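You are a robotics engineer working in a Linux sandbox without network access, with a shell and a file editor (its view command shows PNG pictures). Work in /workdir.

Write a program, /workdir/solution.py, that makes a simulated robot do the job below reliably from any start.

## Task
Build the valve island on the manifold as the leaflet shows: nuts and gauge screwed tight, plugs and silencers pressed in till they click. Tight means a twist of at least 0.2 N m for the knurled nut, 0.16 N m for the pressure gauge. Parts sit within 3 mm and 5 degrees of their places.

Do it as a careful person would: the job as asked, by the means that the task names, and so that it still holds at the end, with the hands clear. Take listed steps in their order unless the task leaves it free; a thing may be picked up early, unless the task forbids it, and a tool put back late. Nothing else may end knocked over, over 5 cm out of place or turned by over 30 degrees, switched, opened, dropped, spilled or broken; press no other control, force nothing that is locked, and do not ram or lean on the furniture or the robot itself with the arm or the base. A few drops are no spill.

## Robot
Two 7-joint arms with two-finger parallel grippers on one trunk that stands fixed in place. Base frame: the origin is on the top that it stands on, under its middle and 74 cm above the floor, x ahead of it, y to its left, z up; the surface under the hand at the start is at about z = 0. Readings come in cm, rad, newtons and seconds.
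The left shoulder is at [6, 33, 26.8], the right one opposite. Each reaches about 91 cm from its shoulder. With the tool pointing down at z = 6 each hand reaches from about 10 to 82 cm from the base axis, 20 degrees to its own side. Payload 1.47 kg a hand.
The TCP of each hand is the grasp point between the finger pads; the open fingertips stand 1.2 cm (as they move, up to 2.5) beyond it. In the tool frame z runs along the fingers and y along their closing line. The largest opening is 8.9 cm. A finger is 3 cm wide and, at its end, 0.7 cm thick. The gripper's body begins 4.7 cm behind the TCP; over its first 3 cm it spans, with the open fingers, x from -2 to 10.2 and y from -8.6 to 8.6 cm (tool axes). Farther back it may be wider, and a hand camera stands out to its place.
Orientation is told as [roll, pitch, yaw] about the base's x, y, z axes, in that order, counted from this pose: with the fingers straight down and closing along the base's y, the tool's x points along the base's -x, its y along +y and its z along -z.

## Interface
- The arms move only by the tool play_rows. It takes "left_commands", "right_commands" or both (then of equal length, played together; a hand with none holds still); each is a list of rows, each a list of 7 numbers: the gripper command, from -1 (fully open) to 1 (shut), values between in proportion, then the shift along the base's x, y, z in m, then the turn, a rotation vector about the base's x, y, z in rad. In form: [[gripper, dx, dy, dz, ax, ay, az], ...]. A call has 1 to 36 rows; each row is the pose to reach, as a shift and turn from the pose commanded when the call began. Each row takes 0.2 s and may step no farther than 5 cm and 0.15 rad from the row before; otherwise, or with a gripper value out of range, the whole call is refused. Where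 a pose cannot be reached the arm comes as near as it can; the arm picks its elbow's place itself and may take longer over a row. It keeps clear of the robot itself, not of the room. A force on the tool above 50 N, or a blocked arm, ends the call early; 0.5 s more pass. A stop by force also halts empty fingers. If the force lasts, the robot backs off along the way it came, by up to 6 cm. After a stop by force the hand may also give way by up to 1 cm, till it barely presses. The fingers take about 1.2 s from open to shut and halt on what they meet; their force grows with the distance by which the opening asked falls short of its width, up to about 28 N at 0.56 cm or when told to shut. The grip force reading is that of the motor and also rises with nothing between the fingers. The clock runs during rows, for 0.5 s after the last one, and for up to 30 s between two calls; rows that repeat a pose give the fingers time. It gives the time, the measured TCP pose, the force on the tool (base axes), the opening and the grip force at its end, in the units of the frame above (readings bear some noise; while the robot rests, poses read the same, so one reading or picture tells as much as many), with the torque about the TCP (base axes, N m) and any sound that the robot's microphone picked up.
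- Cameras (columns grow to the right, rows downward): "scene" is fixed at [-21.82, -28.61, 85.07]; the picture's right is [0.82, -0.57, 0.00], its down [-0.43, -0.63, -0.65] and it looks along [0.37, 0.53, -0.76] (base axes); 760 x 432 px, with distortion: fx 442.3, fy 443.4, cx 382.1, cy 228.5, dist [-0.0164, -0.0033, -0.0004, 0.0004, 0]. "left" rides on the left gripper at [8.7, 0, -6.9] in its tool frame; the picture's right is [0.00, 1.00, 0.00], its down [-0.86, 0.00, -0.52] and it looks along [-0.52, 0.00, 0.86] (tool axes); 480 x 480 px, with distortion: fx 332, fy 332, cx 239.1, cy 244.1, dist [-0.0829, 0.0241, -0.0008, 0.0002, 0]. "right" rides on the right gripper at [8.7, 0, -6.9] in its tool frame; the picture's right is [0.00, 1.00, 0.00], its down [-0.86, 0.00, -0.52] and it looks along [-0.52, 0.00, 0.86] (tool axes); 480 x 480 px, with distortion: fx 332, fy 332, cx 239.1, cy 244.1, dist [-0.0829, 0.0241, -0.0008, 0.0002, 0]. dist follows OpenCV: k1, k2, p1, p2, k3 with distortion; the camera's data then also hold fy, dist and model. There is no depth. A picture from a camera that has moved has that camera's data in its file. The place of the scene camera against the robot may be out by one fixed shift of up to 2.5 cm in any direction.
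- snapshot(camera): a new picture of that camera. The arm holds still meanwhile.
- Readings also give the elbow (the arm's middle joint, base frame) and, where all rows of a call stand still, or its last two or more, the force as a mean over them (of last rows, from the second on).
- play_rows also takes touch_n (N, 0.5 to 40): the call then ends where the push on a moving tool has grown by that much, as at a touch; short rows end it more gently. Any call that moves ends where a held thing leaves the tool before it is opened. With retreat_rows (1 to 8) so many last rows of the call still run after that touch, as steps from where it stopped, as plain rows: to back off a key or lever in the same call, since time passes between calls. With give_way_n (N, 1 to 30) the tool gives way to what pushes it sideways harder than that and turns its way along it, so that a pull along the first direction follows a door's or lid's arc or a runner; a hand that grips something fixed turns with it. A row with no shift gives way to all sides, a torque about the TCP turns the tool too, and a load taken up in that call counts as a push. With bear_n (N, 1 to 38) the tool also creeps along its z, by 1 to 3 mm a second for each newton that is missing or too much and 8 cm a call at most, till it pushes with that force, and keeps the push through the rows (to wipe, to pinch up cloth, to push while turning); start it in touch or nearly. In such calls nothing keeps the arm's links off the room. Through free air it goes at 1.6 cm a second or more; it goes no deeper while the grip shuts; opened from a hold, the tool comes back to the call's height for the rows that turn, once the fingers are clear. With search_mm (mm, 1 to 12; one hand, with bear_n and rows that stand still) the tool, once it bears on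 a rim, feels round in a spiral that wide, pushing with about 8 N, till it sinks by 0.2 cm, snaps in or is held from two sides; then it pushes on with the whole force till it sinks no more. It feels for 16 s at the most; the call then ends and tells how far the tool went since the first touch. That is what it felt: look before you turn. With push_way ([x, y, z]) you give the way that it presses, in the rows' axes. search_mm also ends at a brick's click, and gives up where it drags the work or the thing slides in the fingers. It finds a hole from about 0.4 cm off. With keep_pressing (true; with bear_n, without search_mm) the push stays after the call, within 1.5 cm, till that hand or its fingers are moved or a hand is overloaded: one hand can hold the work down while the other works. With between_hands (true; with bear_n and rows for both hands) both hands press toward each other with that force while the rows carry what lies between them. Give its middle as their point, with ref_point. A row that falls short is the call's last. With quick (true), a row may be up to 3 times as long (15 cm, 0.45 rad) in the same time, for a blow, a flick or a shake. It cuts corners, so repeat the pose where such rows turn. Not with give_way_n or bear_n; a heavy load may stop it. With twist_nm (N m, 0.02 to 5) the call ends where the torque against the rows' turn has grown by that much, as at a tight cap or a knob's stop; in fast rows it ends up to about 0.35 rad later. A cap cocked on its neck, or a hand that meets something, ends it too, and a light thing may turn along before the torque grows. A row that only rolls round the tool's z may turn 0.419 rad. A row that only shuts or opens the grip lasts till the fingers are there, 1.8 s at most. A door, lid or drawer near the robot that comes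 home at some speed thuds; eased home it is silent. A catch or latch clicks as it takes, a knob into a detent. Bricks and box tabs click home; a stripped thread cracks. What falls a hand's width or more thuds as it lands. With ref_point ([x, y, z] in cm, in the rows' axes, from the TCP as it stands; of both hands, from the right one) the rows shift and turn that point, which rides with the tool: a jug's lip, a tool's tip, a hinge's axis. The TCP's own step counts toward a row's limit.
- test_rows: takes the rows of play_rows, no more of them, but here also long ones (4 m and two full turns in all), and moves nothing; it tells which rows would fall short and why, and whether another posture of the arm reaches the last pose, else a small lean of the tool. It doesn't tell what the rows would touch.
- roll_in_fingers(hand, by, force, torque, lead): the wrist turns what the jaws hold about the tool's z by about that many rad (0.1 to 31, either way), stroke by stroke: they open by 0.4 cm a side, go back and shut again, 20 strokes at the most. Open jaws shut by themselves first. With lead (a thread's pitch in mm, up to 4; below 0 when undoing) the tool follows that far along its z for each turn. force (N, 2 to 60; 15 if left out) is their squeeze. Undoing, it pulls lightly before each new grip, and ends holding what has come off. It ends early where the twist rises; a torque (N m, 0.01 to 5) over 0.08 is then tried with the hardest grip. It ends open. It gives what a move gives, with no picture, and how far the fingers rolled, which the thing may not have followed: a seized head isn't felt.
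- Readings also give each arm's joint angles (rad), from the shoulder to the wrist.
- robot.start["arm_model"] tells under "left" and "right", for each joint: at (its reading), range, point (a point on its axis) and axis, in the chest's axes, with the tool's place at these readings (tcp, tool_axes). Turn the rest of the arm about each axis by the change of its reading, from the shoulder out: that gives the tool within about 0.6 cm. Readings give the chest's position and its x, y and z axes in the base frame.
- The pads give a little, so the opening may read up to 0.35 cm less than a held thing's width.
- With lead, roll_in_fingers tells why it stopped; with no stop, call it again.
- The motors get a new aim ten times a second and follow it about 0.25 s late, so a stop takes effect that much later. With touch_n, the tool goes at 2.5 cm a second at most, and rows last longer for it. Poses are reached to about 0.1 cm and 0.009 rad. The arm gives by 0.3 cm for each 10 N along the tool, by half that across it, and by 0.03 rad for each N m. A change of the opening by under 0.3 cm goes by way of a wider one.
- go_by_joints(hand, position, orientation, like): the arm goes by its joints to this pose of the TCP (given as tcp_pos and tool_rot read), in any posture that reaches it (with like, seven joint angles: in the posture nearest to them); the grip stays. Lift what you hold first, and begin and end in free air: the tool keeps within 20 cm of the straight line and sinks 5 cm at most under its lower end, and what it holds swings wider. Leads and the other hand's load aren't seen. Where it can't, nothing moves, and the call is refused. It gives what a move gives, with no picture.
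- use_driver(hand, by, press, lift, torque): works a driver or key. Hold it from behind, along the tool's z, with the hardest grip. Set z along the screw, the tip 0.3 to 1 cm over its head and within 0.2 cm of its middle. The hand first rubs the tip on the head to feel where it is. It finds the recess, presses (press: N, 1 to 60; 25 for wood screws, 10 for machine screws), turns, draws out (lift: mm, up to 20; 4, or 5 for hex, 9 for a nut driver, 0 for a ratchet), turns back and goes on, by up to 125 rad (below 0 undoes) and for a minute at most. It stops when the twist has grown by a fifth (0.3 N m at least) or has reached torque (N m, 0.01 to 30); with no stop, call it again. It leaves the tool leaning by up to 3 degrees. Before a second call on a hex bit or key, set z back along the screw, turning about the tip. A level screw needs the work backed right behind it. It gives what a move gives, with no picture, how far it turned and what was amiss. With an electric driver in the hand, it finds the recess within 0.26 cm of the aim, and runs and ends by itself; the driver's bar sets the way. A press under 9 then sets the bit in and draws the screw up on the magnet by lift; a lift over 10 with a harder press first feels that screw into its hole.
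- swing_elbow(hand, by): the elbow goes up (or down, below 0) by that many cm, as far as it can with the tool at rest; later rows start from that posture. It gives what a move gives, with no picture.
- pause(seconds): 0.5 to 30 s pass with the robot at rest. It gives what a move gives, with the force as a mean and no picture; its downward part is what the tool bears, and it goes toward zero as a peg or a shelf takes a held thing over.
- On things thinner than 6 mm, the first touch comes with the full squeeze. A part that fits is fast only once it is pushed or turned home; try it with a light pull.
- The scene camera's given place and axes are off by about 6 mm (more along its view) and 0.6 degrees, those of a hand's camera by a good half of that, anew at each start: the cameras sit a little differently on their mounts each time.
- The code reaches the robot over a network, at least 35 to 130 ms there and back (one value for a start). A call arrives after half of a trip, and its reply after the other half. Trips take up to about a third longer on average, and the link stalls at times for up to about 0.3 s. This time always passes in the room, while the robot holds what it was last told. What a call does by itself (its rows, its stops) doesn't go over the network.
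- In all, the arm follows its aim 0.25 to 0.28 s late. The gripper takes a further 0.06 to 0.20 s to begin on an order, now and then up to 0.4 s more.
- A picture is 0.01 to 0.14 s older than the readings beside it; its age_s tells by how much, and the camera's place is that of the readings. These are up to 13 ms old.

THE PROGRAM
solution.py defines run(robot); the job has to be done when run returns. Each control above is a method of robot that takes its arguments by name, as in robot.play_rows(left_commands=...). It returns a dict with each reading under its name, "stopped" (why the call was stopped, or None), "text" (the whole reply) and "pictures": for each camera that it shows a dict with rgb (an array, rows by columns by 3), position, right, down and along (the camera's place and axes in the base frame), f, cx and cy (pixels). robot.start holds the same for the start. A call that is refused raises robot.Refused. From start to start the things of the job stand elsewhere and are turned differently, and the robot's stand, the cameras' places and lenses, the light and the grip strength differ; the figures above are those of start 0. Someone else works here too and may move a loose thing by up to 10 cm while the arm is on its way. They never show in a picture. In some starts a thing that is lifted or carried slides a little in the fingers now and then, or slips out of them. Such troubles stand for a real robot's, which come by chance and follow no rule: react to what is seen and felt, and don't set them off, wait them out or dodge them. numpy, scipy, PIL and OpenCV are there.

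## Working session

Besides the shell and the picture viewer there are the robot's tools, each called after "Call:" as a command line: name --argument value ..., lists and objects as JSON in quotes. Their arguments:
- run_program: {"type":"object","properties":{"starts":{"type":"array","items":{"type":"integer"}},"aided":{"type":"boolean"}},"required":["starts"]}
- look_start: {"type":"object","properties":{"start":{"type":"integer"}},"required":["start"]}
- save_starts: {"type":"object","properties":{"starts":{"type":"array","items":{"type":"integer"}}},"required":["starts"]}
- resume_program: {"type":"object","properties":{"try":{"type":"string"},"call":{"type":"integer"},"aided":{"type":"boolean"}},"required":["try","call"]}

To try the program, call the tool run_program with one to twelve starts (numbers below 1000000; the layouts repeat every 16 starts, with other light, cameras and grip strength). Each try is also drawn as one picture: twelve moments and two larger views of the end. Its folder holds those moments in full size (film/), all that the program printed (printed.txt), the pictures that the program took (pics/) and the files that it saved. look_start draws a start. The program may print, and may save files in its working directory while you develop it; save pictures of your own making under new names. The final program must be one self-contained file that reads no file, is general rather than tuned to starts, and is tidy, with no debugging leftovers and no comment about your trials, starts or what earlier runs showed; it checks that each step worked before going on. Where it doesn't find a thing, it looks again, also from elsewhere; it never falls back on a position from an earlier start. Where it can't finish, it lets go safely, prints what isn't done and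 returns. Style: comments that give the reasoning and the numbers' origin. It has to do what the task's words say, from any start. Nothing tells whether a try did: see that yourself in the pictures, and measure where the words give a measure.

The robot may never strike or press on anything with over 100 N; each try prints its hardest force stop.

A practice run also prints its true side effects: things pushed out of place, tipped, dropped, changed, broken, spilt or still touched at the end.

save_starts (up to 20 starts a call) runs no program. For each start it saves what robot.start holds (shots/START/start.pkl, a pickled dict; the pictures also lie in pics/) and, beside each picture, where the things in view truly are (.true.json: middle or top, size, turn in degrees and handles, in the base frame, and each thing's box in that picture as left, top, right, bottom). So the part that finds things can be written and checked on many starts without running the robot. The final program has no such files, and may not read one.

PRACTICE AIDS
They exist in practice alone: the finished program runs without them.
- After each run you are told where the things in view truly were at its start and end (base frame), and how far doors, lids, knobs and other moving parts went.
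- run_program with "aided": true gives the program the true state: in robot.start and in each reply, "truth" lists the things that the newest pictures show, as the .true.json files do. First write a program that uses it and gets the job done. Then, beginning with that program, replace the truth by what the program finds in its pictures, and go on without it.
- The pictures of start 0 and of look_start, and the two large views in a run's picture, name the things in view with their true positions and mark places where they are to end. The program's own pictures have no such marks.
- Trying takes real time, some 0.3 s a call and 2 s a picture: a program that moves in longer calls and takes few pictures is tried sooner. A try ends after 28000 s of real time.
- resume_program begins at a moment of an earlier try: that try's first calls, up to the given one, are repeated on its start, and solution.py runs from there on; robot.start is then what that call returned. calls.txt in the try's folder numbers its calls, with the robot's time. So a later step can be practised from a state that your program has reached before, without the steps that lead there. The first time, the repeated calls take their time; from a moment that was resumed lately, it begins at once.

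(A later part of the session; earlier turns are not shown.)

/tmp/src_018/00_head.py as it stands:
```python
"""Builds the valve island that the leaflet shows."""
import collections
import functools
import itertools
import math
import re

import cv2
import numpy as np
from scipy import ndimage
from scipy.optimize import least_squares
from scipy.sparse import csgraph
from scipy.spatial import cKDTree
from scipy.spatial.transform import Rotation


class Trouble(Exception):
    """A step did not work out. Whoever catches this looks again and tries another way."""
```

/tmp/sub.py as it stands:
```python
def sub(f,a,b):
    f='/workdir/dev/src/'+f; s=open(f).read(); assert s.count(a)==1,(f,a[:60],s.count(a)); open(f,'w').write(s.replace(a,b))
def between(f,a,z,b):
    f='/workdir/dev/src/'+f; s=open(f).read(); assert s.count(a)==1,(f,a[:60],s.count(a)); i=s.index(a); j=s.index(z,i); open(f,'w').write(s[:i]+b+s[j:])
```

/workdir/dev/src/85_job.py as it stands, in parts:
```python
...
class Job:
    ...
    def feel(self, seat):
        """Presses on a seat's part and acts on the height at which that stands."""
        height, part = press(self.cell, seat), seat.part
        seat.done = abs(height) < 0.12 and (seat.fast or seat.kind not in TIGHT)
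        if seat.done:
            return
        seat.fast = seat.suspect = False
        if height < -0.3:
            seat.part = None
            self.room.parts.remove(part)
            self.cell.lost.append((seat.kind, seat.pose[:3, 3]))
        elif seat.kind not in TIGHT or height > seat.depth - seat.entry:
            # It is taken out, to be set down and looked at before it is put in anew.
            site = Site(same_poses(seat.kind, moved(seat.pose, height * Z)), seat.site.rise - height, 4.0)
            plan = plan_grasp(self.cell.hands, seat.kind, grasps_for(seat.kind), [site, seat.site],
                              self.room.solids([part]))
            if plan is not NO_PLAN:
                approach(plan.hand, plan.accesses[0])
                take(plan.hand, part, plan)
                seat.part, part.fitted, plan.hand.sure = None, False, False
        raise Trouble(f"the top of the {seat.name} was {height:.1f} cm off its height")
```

```bash
cd /workdir/dev/src; cat 32_colours.py 33_shapes.py 36_manifold.py
```

```text
# Lightness, yellowness and greenness of each material against the table: (mean, spread).
MATERIALS = {
    "table": ((0.0, 0.0, 0.0), (0.10, 0.018, 0.012)),
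    "paper": ((0.2, -0.13, -0.04), (0.22, 0.035, 0.02)),
    "plate": ((-0.4, -0.28, -0.03), (0.2, 0.04, 0.02)),
    "metal": ((0.22, -0.185, -0.033), (0.3, 0.06, 0.028)),
    "steel": ((-0.6, -0.23, -0.03), (0.28, 0.045, 0.018)),
    "white": ((0.22, -0.138, -0.03), (0.28, 0.028, 0.02)),
    "label": ((-0.25, -0.08, -0.005), (0.28, 0.04, 0.013)),
    "grey": ((-0.08, -0.16, -0.02), (0.33, 0.055, 0.017)),
    "black": ((-0.58, -0.15, -0.037), (0.28, 0.065, 0.018)),
    "hole": ((-1.0, -0.2, -0.07), (0.24, 0.3, 0.05)),
    "gold": ((-0.15, 0.56, 0.155), (0.32, 0.18, 0.07)),
    "brass": ((-0.3, 0.16, 0.04), (0.42, 0.14, 0.04)),
    "blue": ((-0.35, -0.82, -0.02), (0.3, 0.29, 0.045)),
    "navy": ((-0.5, -0.36, -0.06), (0.25, 0.18, 0.025)),
    "orange": ((0.0, 0.5, -0.02), (0.18, 0.3, 0.055)),
}
SHADE = ((-0.35, -0.015, 0.0), (0.25, 0.025, 0.015))
# Glossy parts and labels turn pale where they face a lamp, and a nut's rim mirrors the table.
GLARE = {"gold": ((0.3, 0.15, 0.02), (0.15, 0.15, 0.05)),
         "label": ((0.25, -0.17, -0.035), (0.15, 0.03, 0.015)),
         "black": ((0.0, -0.17, -0.04), (0.2, 0.04, 0.015)),
         "steel": ((-0.3, -0.045, -0.005), (0.15, 0.03, 0.01))}
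# In any light a hole is darker than the face round it and a label lighter, by 0.25 or more.
STANDS_OUT = {"hole": -1, "label": 1}
MATERIAL = {name: index for index, name in enumerate(MATERIALS)}
UNKNOWN = len(MATERIALS)


def colour_cost(colours, mean, spread):
    """Minus the log likelihood of each colour, with long tails."""
    off = (colours - np.float32(mean)) / np.float32(spread)
    return 4 * np.log1p(np.einsum("...i,...i", off, off) / 8) + float(np.log(spread).sum())


def ground_cost(colours):
    """The same for an even surface that the colours are relative to, in light or in shade."""
    return np.minimum(colour_cost(colours, *MATERIALS["table"]), colour_cost(colours, *SHADE) + 0.5)


def material_cost(colours, name):
    cost = colour_cost(colours, *MATERIALS[name])
    return np.minimum(cost, colour_cost(colours, *GLARE[name]) + 2) if name in GLARE else cost


def local_colour(colours, likely, usual):
    """How the colour of a broad surface drifts over the picture, from where it likely shows."""
    small, likely = colours[2::4, 2::4], likely[2::4, 2::4]
    nearby = np.broadcast_to(usual, small.shape)
    for spread in ((0.6, 0.04, 0.04), (0.3, 0.03, 0.03)):
        weight = likely * np.exp(-0.5 * (((small - nearby) / spread) ** 2).sum(-1))
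        total = cv2.GaussianBlur(np.dstack([weight[..., None] * (small - usual), weight]), (0, 0), 6)
        nearby = usual + total[..., :3] / (total[..., 3:] + 0.1)  # a faint likeness draws little
    return cv2.resize(nearby.astype(np.float32), colours.shape[1::-1])


# --------------------------------------------------------------------------------------
# What the things look like. All sizes are measured off close, calibrated pictures.
# --------------------------------------------------------------------------------------
class Prism:
    """A convex piece of a thing: a polygon drawn out along the z axis of a pose."""

    def __init__(self, material, pose, polygon, length, rounding=0.0):
        self.material, self.length, self.rounding = material, length, rounding
        self.base, self.axis = pose[:3, 3], pose[:3, 2]
        bottom = apply(pose, np.column_stack([polygon, np.zeros(len(polygon))]))
        top = bottom + length * self.axis
        self.corners = np.vstack([bottom, top])
        self.round = len(polygon) > 8
        along = np.roll(bottom, -1, 0) - bottom
        sides = unit(np.cross(along, self.axis))
        # An edge: its start, its run, the normals of its two faces, and whether it is sharp.
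        self.edges = []
        for low, high, run, side, last in zip(bottom, top, along, sides, np.roll(sides, 1, 0)):
            self.edges.append((high, run, self.axis, side if length else self.axis, True))
            if length:
                self.edges.append((low, run, -self.axis, side, True))
                self.edges.append((low, high - low, last, side, not self.round))


def rod(material, base, axis, length, diameter, sides=28, rounding=0.0):
    angles = 2 * math.pi * np.arange(sides) / sides
    polygon = diameter / 2 * np.column_stack([np.cos(angles), np.sin(angles)])
    return Prism(material, pointing(axis, base), polygon, length, rounding)


def block(material, base, axis, length, width, depth, rounding=0.0):
    polygon = np.array([(-1, -1), (1, -1), (1, 1), (-1, 1)]) * (width / 2, depth / 2)
    return Prism(material, pointing(axis, base), polygon, length, rounding)


class Shape:
    """A body, and pieces or flat marks that stand on its faces or on one another."""

    def __init__(self, *prisms, spacing=0.25):
        self.prisms = prisms
        self.materials = np.array([MATERIAL[prism.material] for prism in prisms])
        self.marks = np.array([not prism.length and np.ptp(prism.corners, axis=0).max() < 1.5
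                               for prism in prisms])
        self.corners = np.vstack([prism.corners for prism in prisms])
        # About the most that each material can show of itself, in cm2.
        self.areas = np.bincount(self.materials, [np.sort(np.ptp(prism.corners, axis=0))[1:].prod()
                                                  * (1.4 if prism.length else 0.8) for prism in prisms], UNKNOWN)
        self.middle = (self.corners.min(0) + self.corners.max(0)) / 2
        self.radius = np.linalg.norm(self.corners - self.middle, axis=1).max()
        self.long = self.radius > 3  # of the parts, the valves and the coils
        rows = []
        for index, prism in enumerate(prisms):
            for start, run, one, other, sharp in prism.edges:
                length = np.linalg.norm(run)
                count = math.ceil(length / spacing)
                for part in (np.arange(count) + 0.5) / count:
                    rows.append((start + part * run, run / length, one, other, sharp,
                                 prism.rounding, length / count, index))
        (self.points, self.runs, self.normals, self.other_normals, self.sharp, self.roundings,
         self.lengths, self.owners) = (np.array(column) for column in zip(*rows))
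        # A large thing may reach behind the camera, so its outline needs points all along.
        outlines = [np.vstack([prism.corners, self.points[(self.owners == index) & (self.radius > 10)]])
                    for index, prism in enumerate(prisms)]
        self.outlines, self.first = np.vstack(outlines), np.cumsum([0] + [len(o) for o in outlines])

    def materials_at(self, pose):
        """Polished metal is light where it faces up and dark where it faces sideways."""
        metal, steel = MATERIAL["metal"], MATERIAL["steel"]
        swapped = np.isin(self.materials, (metal, steel)) & (abs(pose[2, 2]) < 0.2)
        return np.where(swapped, metal + steel - self.materials, self.materials)

    def order(self, eye):
        """The prisms from back to front, for an eye given in the shape's own frame."""
        rest = range(1, len(self.prisms))
        front = [i for i in rest if (eye - self.prisms[i].base) @ self.prisms[i].axis > 0]
        return [i for i in reversed(rest) if i not in front and self.prisms[i].length] + [0] + front

    def paint(self, canvas, pose, picture, values, corner=(0, 0), scale=1.0):
        """Paints each prism's value where it shows. The canvas may be a scaled cut-out."""
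        points = apply(pose, self.outlines)
        ahead = (points - picture.eye) @ picture.pose[:3, 2] > 0.5
        pixels = np.round((picture.project(points) - corner) * scale * 8).astype(np.int32)
        for i in self.order(apply(inverse(pose), picture.eye)):
            own = slice(*self.first[i:i + 2])
            if ahead[own].any():
                cv2.fillConvexPoly(canvas, cv2.convexHull(pixels[own][ahead[own]]), int(values[i]), shift=3)

    def edges(self, pose, picture):
        """Points on the edges that the picture should show, their directions and lengths."""
        eye = apply(inverse(pose), picture.eye)
        sight = unit(eye - self.points)
        one, other = ((normals * sight).sum(1) > 0 for normals in (self.normals, self.other_normals))
        outline = one != other
        # A rounded edge shows where the sight grazes it, or else halfway round.
        corner = self.normals + self.other_normals
        corner /= (corner * self.normals).sum(1, keepdims=True)
        grazed = unit(np.cross(self.runs, sight))
        grazed *= np.sign((grazed * corner).sum(1, keepdims=True))
        outward = np.where(outline[:, None], grazed, unit(corner))
        points = apply(pose, self.points + self.roundings[:, None] * (outward - corner))
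        order = self.order(eye)
        depth = np.zeros(len(self.prisms), int)
        depth[order] = 1 + np.arange(len(order))
        canvas = np.zeros_like(picture.clear)
        self.paint(canvas, pose, picture, depth)
        pixels = picture.project(points)
        keep = (outline | (one & self.sharp)) & picture.shows(pixels)
        keep &= sample(canvas, np.round(pixels)) <= depth[self.owners]
        return points[keep], self.runs[keep] @ pose[:3, :3].T, self.lengths[keep]


# A part's frame: upright as it is fitted, the origin under its body, x away from the robot.
def valve_shape(colour):
    return Shape(block(colour, (0, 0, 0), Z, 2.98, 8.36, 2.56, rounding=0.07),
                 rod("hole", (2.4, 0, 2.98), Z, 0, 0.92), rod("hole", (2.4, 0, 0), -Z, 0, 0.92),
                 rod("hole", (-2.6, 0, 0), -Z, 0, 0.85),
                 rod("grey", (0.4, 0, 2.98), Z, 0.42, 0.46),
                 *(rod("black", (-4.18, 0, z), -X, 0.46, 0.87) for z in (0.8, 2.2)))


COIL_SHAPE = Shape(block("black", (0, 0, 0), Z, 2.75, 7.58, 2.79),
                   rod("hole", (2.2, 0, 2.75), Z, 0, 0.86), rod("hole", (2.2, 0, 0), -Z, 0, 0.86),
                   block("hole", (-2.4, 0, 2.75), Z, 0, 0.88, 1.27),
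                   *(block("label", (1.0, y, 1.475), y * Y, 0, 0.96, 3.05) for y in (-1.42, 1.42)))
PLUG_SHAPE = Shape(block("grey", (0, 0, 0.78), Z, 2.39, 2.4, 2.2, rounding=0.19),
                   block("black", (0, 0, 0.78), -Z, 0.78, 0.75, 1.15),
                   rod("black", (-1.2, 0, 2.0), -X, 1.07, 1.39, sides=6),
                   rod("orange", (0, 0, 3.17), Z, 0, 0.58))
NUT_SHAPE = Shape(rod("steel", (0, 0, 0.6), Z, 1.0, 2.64), rod("metal", (0, 0, 0.6), -Z, 0, 2.64),
                  rod("steel", (0, 0, 0.6), -Z, 0.6, 1.83), rod("metal", (0, 0, 0), -Z, 0, 1.83),
                  rod("metal", (0, 0, 1.6), Z, 0, 2.64),
                  *(rod("brass", (0, 0, z), axis, 0, diameter)
                    for z, axis in ((0, -Z), (1.6, Z)) for diameter in (1.16, 0.82)))
SILENCER_SHAPE = Shape(rod("white", (0, 0, 1.73), Z, 2.45, 1.6), rod("white", (0, 0, 4.18), Z, 0.28, 1.34),
                       rod("navy", (0, 0, 1.73), -Z, 0.35, 1.6), rod("navy", (0, 0, 1.38), -Z, 1.38, 0.74))
GAUGE_SHAPE = Shape(rod("black", (0, 0, 1.92), Z, 1.96, 4.2, rounding=0.17),
                    rod("white", (0, 0, 3.88), Z, 0, 3.88), rod("brass", (0, 0, 1.92), -Z, 0.72, 1.4),
                    rod("brass", (0, 0, 1.2), -Z, 1.2, 0.96))

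MANIFOLD_TOP = 2.8
STATIONS = (8.4, 2.8, -2.8, -8.4)
STUD_X, STUD_TOP = 2.4, 9.8
PORTS = [(x, y) for y in STATIONS for x in (-1.2, 0, 1.2)]
SILENCER_HOLES = [(2.6, 14.8), (-2.6, 14.8)]
GAUGE_HOLE = (0, -15.0)


MANIFOLD_SHAPE = Shape(block("metal", (0, -0.2, 0), Z, MANIFOLD_TOP, 10.4, 35.6),
                       *(block("metal", (0, y - 0.2, 0.3), y * Y, 2.4, 0.6, 3.8) for y in (-17.8, 17.8)),
                       *(rod("steel", (STUD_X, y, MANIFOLD_TOP), Z, 7.0, 0.8) for y in STATIONS),
                       *(rod("steel", (x, y, MANIFOLD_TOP), Z, 0, 1.1)
                         for x, y in PORTS + SILENCER_HOLES + [GAUGE_HOLE]), spacing=1.0)
PLATE_TOP = 2.0
PLATE_SHAPE = Shape(block("black", (0, 0, 0), Z, PLATE_TOP, 19.0, 21.0),
                    block("plate", (0, 0, PLATE_TOP), Z, 0, 19.0, 21.0), spacing=1.0)
CARD = turn(Y, 0.52)  # the leaflet leans back from its lower edge
LEAFLET_SHAPE = Shape(Prism("paper", frame(X, Z, -Y, (0, 21.3, 0)),
                            np.array([(0, 0), (19.3, 0), 30.2 * CARD[::2, 2]]), 42.6), spacing=1.5)


# --------------------------------------------------------------------------------------
# Finding the manifold, which also serves to calibrate the hand cameras
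# --------------------------------------------------------------------------------------
PORT_POINTS = np.array([(x, y, MANIFOLD_TOP) for x, y in PORTS])
END_HOLES = np.array([(x, y, MANIFOLD_TOP) for x, y in SILENCER_HOLES + [GAUGE_HOLE]])


def dark_spots(picture):
    """Middles of the round, port-sized dark spots at the height of the manifold's top.

    Also gives a function that tells how much darker than its surroundings a point is.
    """
    above = picture.eye[2] - MANIFOLD_TOP
    step = above / 560  # somewhat finer than the picture's own pixels
    middle = picture.on_level(picture.centre, MANIFOLD_TOP)[:2]
    pixels, points = picture.level_view(middle - 0.8 * above, middle + 0.8 * above, MANIFOLD_TOP, step)
    grey = cv2.GaussianBlur(sample(picture.rgb, pixels).mean(2, dtype=np.float32), (0, 0), 1.2)
    disc = cv2.getStructuringElement(cv2.MORPH_ELLIPSE, (int(1.4 / step) | 1,) * 2)
    darkness = 1 - grey / np.maximum(cv2.morphologyEx(grey, cv2.MORPH_CLOSE, disc), 10)
    darkest = cv2.dilate(darkness, disc)
    spots = ((darkness > 0.6 * darkest) & (darkest > 0.25)).astype(np.uint8)
    _, labels, stats, _ = cv2.connectedComponentsWithStats(spots)
    shown, found = picture.shows(pixels), []
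    for label, (left, top, width, height, area) in enumerate(stats):
        if 0.15 < area * step ** 2 < 1.3:
            window = np.s_[max(top - 2, 0):top + height + 2, max(left - 2, 0):left + width + 2]
            inside = points[window][labels[window] == label].astype(float)
            narrow, wide = np.sqrt(np.linalg.eigvalsh(np.cov(inside[:, :2].T)))
            full = area * step ** 2 > 0.96 * 4 * math.pi * narrow * wide  # as full as an ellipse
            if wide < 1.15 * narrow + 0.003 * above / 10 and full and shown[window].all():
                found.append(inside.mean(0))
    darkness[~shown] = 0
    return (np.array(found).reshape(-1, 3),
            lambda at: sample(darkness, (at - points[0, 0])[:, 1::-1] / step))


def find_ports(picture):
    """The manifold's pose, those of its ports that the picture shows and their pixels; or None."""
    spots, darkness = dark_spots(picture)
    tree, best = cKDTree(spots), (0, None)
    apart = np.linalg.norm(spots[:, None] - spots, axis=-1)
    for a, b in np.argwhere(np.abs(apart - (STATIONS[0] - STATIONS[1])) < 0.3):
        along = spots[a] - spots[b]
        for x, y in PORTS[:9]:  # if a is this port, b is the same one of the next station
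            pose = flat(*spots[a, :2], 0, math.atan2(-along[0], along[1])) @ shift((-x, -y, 0))
            for limit in (0.55, 0.3):
                off, nearest = tree.query(apply(pose, PORT_POINTS))
                near = off < limit
                if near.sum() < 6:
                    break
                pose = flat_fit(PORT_POINTS[near], spots[nearest[near]])
            else:
                # Dowels and studs pass for ports, so the holes at the ends have to fix the pattern.
                ends = (darkness(apply(pose, END_HOLES)) > 0.15).sum()
                score = (darkness(apply(pose, PORT_POINTS)) > 0.15).sum() + 3 * ends
                if ends and score > best[0]:
                    best = (score, (pose, PORT_POINTS[near], picture.project(spots[nearest[near]])))
    return best[1] if best[0] >= 12 else None


def ports_near(picture, manifold):
    """The same for a picture too close to show the ends, where the pose is known to some mm."""
    spots, _ = dark_spots(picture)
    off, nearest = cKDTree(spots).query(apply(manifold, PORT_POINTS))
    near = off < 0.45
    return (manifold, PORT_POINTS[near], picture.project(spots[nearest[near]])) if near.sum() > 4 else None


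def flat_fit(own, seen):
    """The upright pose that takes some points nearest to where they were seen."""
    a, b = ((points - points.mean(0)) @ (1, 1j, 0) for points in (own, seen))
    spin = turn(Z, np.angle(np.vdot(a, b)))
    return shift(seen.mean(0) - apply(spin, own.mean(0))) @ spin


def calibrate(manifold, mounts, sightings):
    """Fits the manifold's pose and the cameras' mounts to (hand's name, picture, ports, pixels).

    The tool's readings are exact but the cameras sit some mm off, so pictures from differently
    turned hands only agree with the right mounts. Returns both, and the misfit in pixels.
    """
    def unpack(values):
        changes = values[3:].reshape(-1, 6)
        return (manifold @ flat(values[0], values[1], 0, values[2]),
                {name: mount @ shift(change[:3]) @ turn_by(change[3:] / 50)
                 for (name, mount), change in zip(mounts.items(), changes)})

    def misfit(values):
        pose, fitted = unpack(values)
        errors = [0.2 * values[3:]]  # a weak pull toward the mounts as given
        for name, picture, ports, pixels in sightings:
            picture.pose = picture.tool @ fitted[name]
            errors.append((picture.project(apply(pose, ports)) - pixels).ravel())
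        return np.concatenate(errors)

    values = least_squares(misfit, np.zeros(3 + 6 * len(mounts)), loss="soft_l1", f_scale=0.3).x
    return *unpack(values), 1.48 * np.median(np.abs(misfit(values)))
```

```bash
cd /workdir; cat > /tmp/e.py <<'E'
import sys; sys.path.insert(0,'/tmp')
from sub import *
sub('85_job.py','''        seat.done = abs(height) < 0.12 and''','''        # A part that still stands on its pin or its catch is at least 0.33 cm too high.
        seat.done = abs(height) < 0.18 and''')
E
python /tmp/e.py; cd dev/src; for f in *.py; do [ $f = 05_debug.py ] || awk -v f=${f:0:2} 'length($0)>100 && !/#DBG/ {print f":"NR":"$0}' $f; done; which black ruff autopep8 pycodestyle flake8 2>/dev/null
```

```text
10:147:    lows, highs = np.array([(solid.low, solid.high) for solid in solids]).transpose(1, 0, 2)[..., None]
20:31:COLUMNS = [Solid.between((x - radius, y - radius, 0), (x + radius, y + radius, top), 1.05, cylinder=True)
20:146:            rates = np.concatenate([np.cross(axes, tools[:, None, :3, 3] - points), lever * axes], 2)
30:26:    """A hand camera's picture with its pose and lens, and the pixels that the robot leaves clear."""
30:68:        return self.on_level(np.dstack(np.meshgrid(np.arange(2, width, 4), np.arange(2, height, 4))), 0)
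30:106:        on_table, on_plate = ((expected == MATERIAL[name]) & (self.clear > 0) for name in ("table", "plate"))
30:115:        self.costs = np.dstack([material_cost(self.colours, name).astype(np.float16) for name in MATERIALS])
32:53:        total = cv2.GaussianBlur(np.dstack([weight[..., None] * (small - usual), weight]), (0, 0), 6)
33:47:                                                  * (1.4 if prism.length else 0.8) for prism in prisms], UNKNOWN)
33:62:        outlines = [np.vstack([prism.corners, self.points[(self.owners == index) & (self.radius > 10)]])
33:86:                cv2.fillConvexPoly(canvas, cv2.convexHull(pixels[own][ahead[own]]), int(values[i]), shift=3)
33:92:        one, other = ((normals * sight).sum(1) > 0 for normals in (self.normals, self.other_normals))
33:134:SILENCER_SHAPE = Shape(rod("white", (0, 0, 1.73), Z, 2.45, 1.6), rod("white", (0, 0, 4.18), Z, 0.28, 1.34),
33:135:                       rod("navy", (0, 0, 1.73), -Z, 0.35, 1.6), rod("navy", (0, 0, 1.38), -Z, 1.38, 0.74))
33:137:                    rod("white", (0, 0, 3.88), Z, 0, 3.88), rod("brass", (0, 0, 1.92), -Z, 0.72, 1.4),
33:149:                       *(block("metal", (0, y - 0.2, 0.3), y * Y, 2.4, 0.6, 3.8) for y in (-17.8, 17.8)),
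35:30:        return [0.0] if self.round and abs(pose[2, 2]) > 0.99 else np.arange(count) * math.tau / count
35:68:        return self.kind.solid(self.pose, 0.15 if self.fitted else min(3 / max(self.sharpness, 1), 0.6))
36:16:    pixels, points = picture.level_view(middle - 0.8 * above, middle + 0.8 * above, MANIFOLD_TOP, step)
36:66:    return (manifold, PORT_POINTS[near], picture.project(spots[nearest[near]])) if near.sum() > 4 else None
38:17:    colours = sum(sample(picture.tones, line + side * along[:, None]) for side in (-1.2, 0, 1.2)) / 3
39:25:        layers = [cv2.resize(window[..., i:i + 4], (2 * half + 1,) * 2, interpolation=cv2.INTER_AREA)
39:37:        gains, plain = (self.gains[rows, columns, which] for which in (materials[prisms], materials[0]))
39:41:                near = cv2.dilate(np.uint8(canvas == 1 + index), np.ones((7, 7)))[rows, columns] > inside
39:43:                gains[inside] = np.maximum(gains, plain)[inside] + np.clip(20 * step - 2.5, -2.5, 2.5)
39:47:        whole = cv2.contourArea(cv2.convexHull(picture.project(apply(pose, shape.corners)).astype(np.float32)))
39:70:            index = ((rows + steps) * size + columns + steps) * len(MATERIALS) + canvas[rows, columns]
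39:84:            gains = np.maximum(self.cut_out(there, 1.3 * shape.radius, scale)[0], 0) / (scale * density) ** 2
39:91:                matches = self.match(shape, shift((0, 0, level)) @ poses, pixel, 0.5 * shape.radius + 0.3)
39:93:                peaks = np.flatnonzero((scores >= np.roll(scores, 1)) & (scores >= np.roll(scores, -1)))
39:105:        poses = np.array([turn_about(middle, yaw * Z) @ pose for yaw in (-0.1, -0.05, 0, 0.05, 0.1)])
39:131:        found = [self.judge(kind, self.aligned(kind.shape, pose)) for score, kind, pose in guesses[:12]
39:149:        disc = cv2.getStructuringElement(cv2.MORPH_ELLIPSE, (max(3, int(0.6 / pixel_size) | 1),) * 2)
39:150:        _, _, stats, middles = cv2.connectedComponentsWithStats(cv2.morphologyEx(odd, cv2.MORPH_OPEN, disc))
40:19:        return ((points[..., :2] > self.low + margin) & (points[..., :2] < self.high - margin)).all(-1)
40:48:            solids.append(Solid.between((-9.5, -10.5, 0), (9.5, 10.5, PLATE_TOP + 0.55), 0.12, self.plate))
40:50:            solids += [Solid.between((-5.2, -18, 0), (5.2, 17.6, MANIFOLD_TOP), 0.12, self.manifold),
40:52:            solids += [Solid.between((STUD_X - 0.4, y - 0.4, 0), (STUD_X + 0.4, y + 0.4, STUD_TOP), 0.15,
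40:80:        inside = -np.max(np.abs(apply(inverse(self.plate), picture.on_level(pixel, 3.0))[:2]) - (9.5, 10.5))
40:100:            if doubtful or share > 0.5 and (part in afresh or density * share ** 3 > 1.3 * part.sharpness):
40:128:        surplus = [part for part in self.parts if not part.fitted and counts[part.kind] > part.kind.count]
50:106:            count = max(1, math.ceil(np.linalg.norm(by) / step), math.ceil(np.linalg.norm(spin) / 0.13))
50:107:            poses += [moved(begin, by * part, spin * part) for part in np.arange(1, count + 1) / count]
50:139:        return np.minimum(self.arm.clearance(joints, solids), clearance(centres, balls[:, 3], solids))
50:155:        return np.array([base_angle - third, shoulder, third, elbow, 0, math.pi - shoulder - elbow, roll])
50:193:        return self.quickest(goal, vias[self.slack(vias, solids, self.balls()) > TRAVEL_GAP], solids)
50:244:        if stray < 14 and way[:, 2].min() > min(way[0, 2], way[-1, 2]) - 3 and steady and self.go(end):
50:299:        self.travel(next((joints for joints in best if self.route(joints, solids) is not None), best[0]))
60:102:            group[-1][0], {hand.name: hand.mount for hand in self.hands}, [seen for _, seen in group])
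70:70:            group = next(groups) + np.clip(np.round((tips - faces.best)[:, 0] / 4.5), -1, 1).astype(int)
70:97:        return np.array([tools, risen, risen @ shift(-self.back / 2 * Z), risen @ shift(-self.back * Z)])
70:106:            fit[some] = (rows[some][:, :3] @ balls[:, :3].T - balls[:, 3]).min(1) > -rows[some][:, 3]
70:169:    apart = np.min([clearance(apply(tools, balls[:, :3]), balls[:, 3], other_arm) for tools in ways], 0)
80:18:        self.site = Site(same_poses(kind, pose), depth + 0.7, 4.0, lean_cost=2.0 if kind in TIGHT else 0.5)
80:58:    freedom = np.array([(*0.06 * across, 0, 0, 0), (*0.1 * closing, 0, 0, 0), (*0.05 * along, 0, 0, 0),
80:118:    slips = np.array(list(itertools.product(np.arange(-1, 7) * 0.25, *[np.arange(-3, 4) * 0.3] * 2)))
80:125:        guess = shift(aside * np.cross(closing, Z) - drop * Z) @ turn_about(pads, tip / shape.radius * closing)
80:141:        part.pose, part.sharpness = moved(part.pose, (access.place - part.pose)[2, 3] * Z), SHARP / 2
80:153:        tool = turn(Z, quarter * math.pi / 2) @ turn(Y, lean) @ FINGERS_DOWN @ shift(-fingertip(0.0) * Z)
80:160:            yield shift((back, aside, lift)) @ tool, abs(aside) + height + 2 * (1 - quarter % 2), group
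80:174:        room = clearance(corners + np.arange(length)[:, None, None] * ahead, np.zeros(len(corners)), standing)
80:305:            self.clicked = bool(self.hand.nudge(0.5 * Z, step=0.07, touch_n=3)) and self.height < 0.2
80:312:        poses = np.array([turn_about(axis, -angle * Z) @ hand.aim for angle in np.arange(1, 13) * 0.125])
80:317:            if not valid or abs(joints[6]) > 2.6 or hand.slack(joints[None], solids, balls)[0] < 0.1:
80:341:                best = (cost, hand, Access(cost, seat.pose, ways[:, begin], joints[begin], opening), span)
80:359:            hand.line(moved(access.way[0], -1.2 * Z), step=0.15, touch_n=4 if seat.kind in TIGHT else 20)
80:374:        self.hand, self.access, span = plan_upright(cell, seat, tips, faces.width, faces.width + 0.9,
85:58:        raise Trouble(f"gave up on the {seat.name}" + "".join(f": {last}" for last in troubles[-1:]))
85:79:                                         [pick_site(part)], solids + more).cost for more in ([], island))
85:96:        merit = np.minimum(free, 12) - 0.25 * (off_best_reach(points, hand) + off_best_reach(points, fitter))
85:118:        for extra, onward in ((9, seat.site), (16, self.spot(hand, seat, part, part.kind.rests[0]))):
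85:122:                options.append((Site(plan.accesses[0].place[None], 1.2, 7.0), extra + plan.cost / 2))
85:128:        If not, it is first set down in the open: upright if it can be, or else on end or as it lies.
85:147:            anywhere = plan_grasp([hand], kind, grasps, sites + [self.spot(hand, own_seat, part, rest)], solids)
85:151:            plan = NO_PLAN if site is None else plan_grasp([hand], kind, grasps, sites + [site], solids)
85:163:        hands = sorted(self.cell.hands, key=lambda hand: abs(np.linalg.norm(point - hand.arm.foot) - 38))
85:223:        part = next((part for _, part in self.room.hunches(picture, kind) if near(part.middle, point)), None)
85:231:        """Goes for the part that is easiest to bring to a seat, and takes it if it is as expected."""
85:236:        for part in sorted(parts, key=lambda part: (-part.moves, tilt_of(part.pose), -part.sharpness)):
85:312:        pose, support = fit_edges(seat.kind.shape, seat.pose, [picture], freedom, reaches=(8, 5, 3, 2, 2))
85:343:            site = Site(same_poses(seat.kind, moved(seat.pose, height * Z)), seat.site.rise - height, 4.0)
```

```bash
cd /workdir; cat dev/build.py; wc -l dev/src/*.py; cat /tmp/sub.py; cat dev/src/00_head.py
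```

```text
import sys,glob,re,os
# build.py [final] [extra script] [-x prefix ...]
args=sys.argv[1:]; final='final' in args
parts=sorted(glob.glob('/workdir/dev/src/*.py'))
upto=[a for a in args if a.isdigit()]
if upto: parts=[p for p in parts if int(os.path.basename(p)[:2])<=int(upto[0])]
if final: parts=[p for p in parts if 'debug' not in p]
src=''.join(open(p).read() for p in parts+[a for a in args if a.endswith('.py')])
if final: src=''.join(l for l in src.splitlines(True) if '#DBG' not in l)
out='/workdir/dev/lib.py' if 'lib' in args else '/workdir/solution.py'
open(out,'w').write(src.rstrip()+'\n'); compile(src,out,'exec'); print(out,src.count('\n'),'lines')
    24 dev/src/00_head.py
    31 dev/src/05_debug.py
   168 dev/src/10_geometry.py
   188 dev/src/20_arm.py
   122 dev/src/30_picture.py
    57 dev/src/32_colours.py
   160 dev/src/33_shapes.py
    70 dev/src/35_kinds.py
    99 dev/src/36_manifold.py
    62 dev/src/38_edges.py
   183 dev/src/39_match.py
   136 dev/src/40_room.py
   348 dev/src/50_motion.py
   129 dev/src/60_survey.py
   240 dev/src/70_grasps.py
   444 dev/src/80_handling.py
   352 dev/src/85_job.py
    26 dev/src/90_run.py
  2839 total
def sub(f,a,b):
    f='/workdir/dev/src/'+f; s=open(f).read(); assert s.count(a)==1,(f,a[:60],s.count(a)); open(f,'w').write(s.replace(a,b))
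def between(f,a,z,b):
    f='/workdir/dev/src/'+f; s=open(f).read(); assert s.count(a)==1,(f,a[:60],s.count(a)); i=s.index(a); j=s.index(z,i); open(f,'w').write(s[:i]+b+s[j:])
"""Builds the valve island that the leaflet shows."""
import collections
import contextlib
import functools
import itertools
import math
import operator
import re

import cv2
import numpy as np
from scipy import ndimage
from scipy.optimize import least_squares
from scipy.sparse import csgraph
from scipy.spatial import cKDTree
from scipy.spatial.transform import Rotation

rating = operator.itemgetter(0)  # of a tuple that begins with its score or cost


class Trouble(Exception):
    """A step did not work out. Whoever catches this looks again and tries another way."""
```

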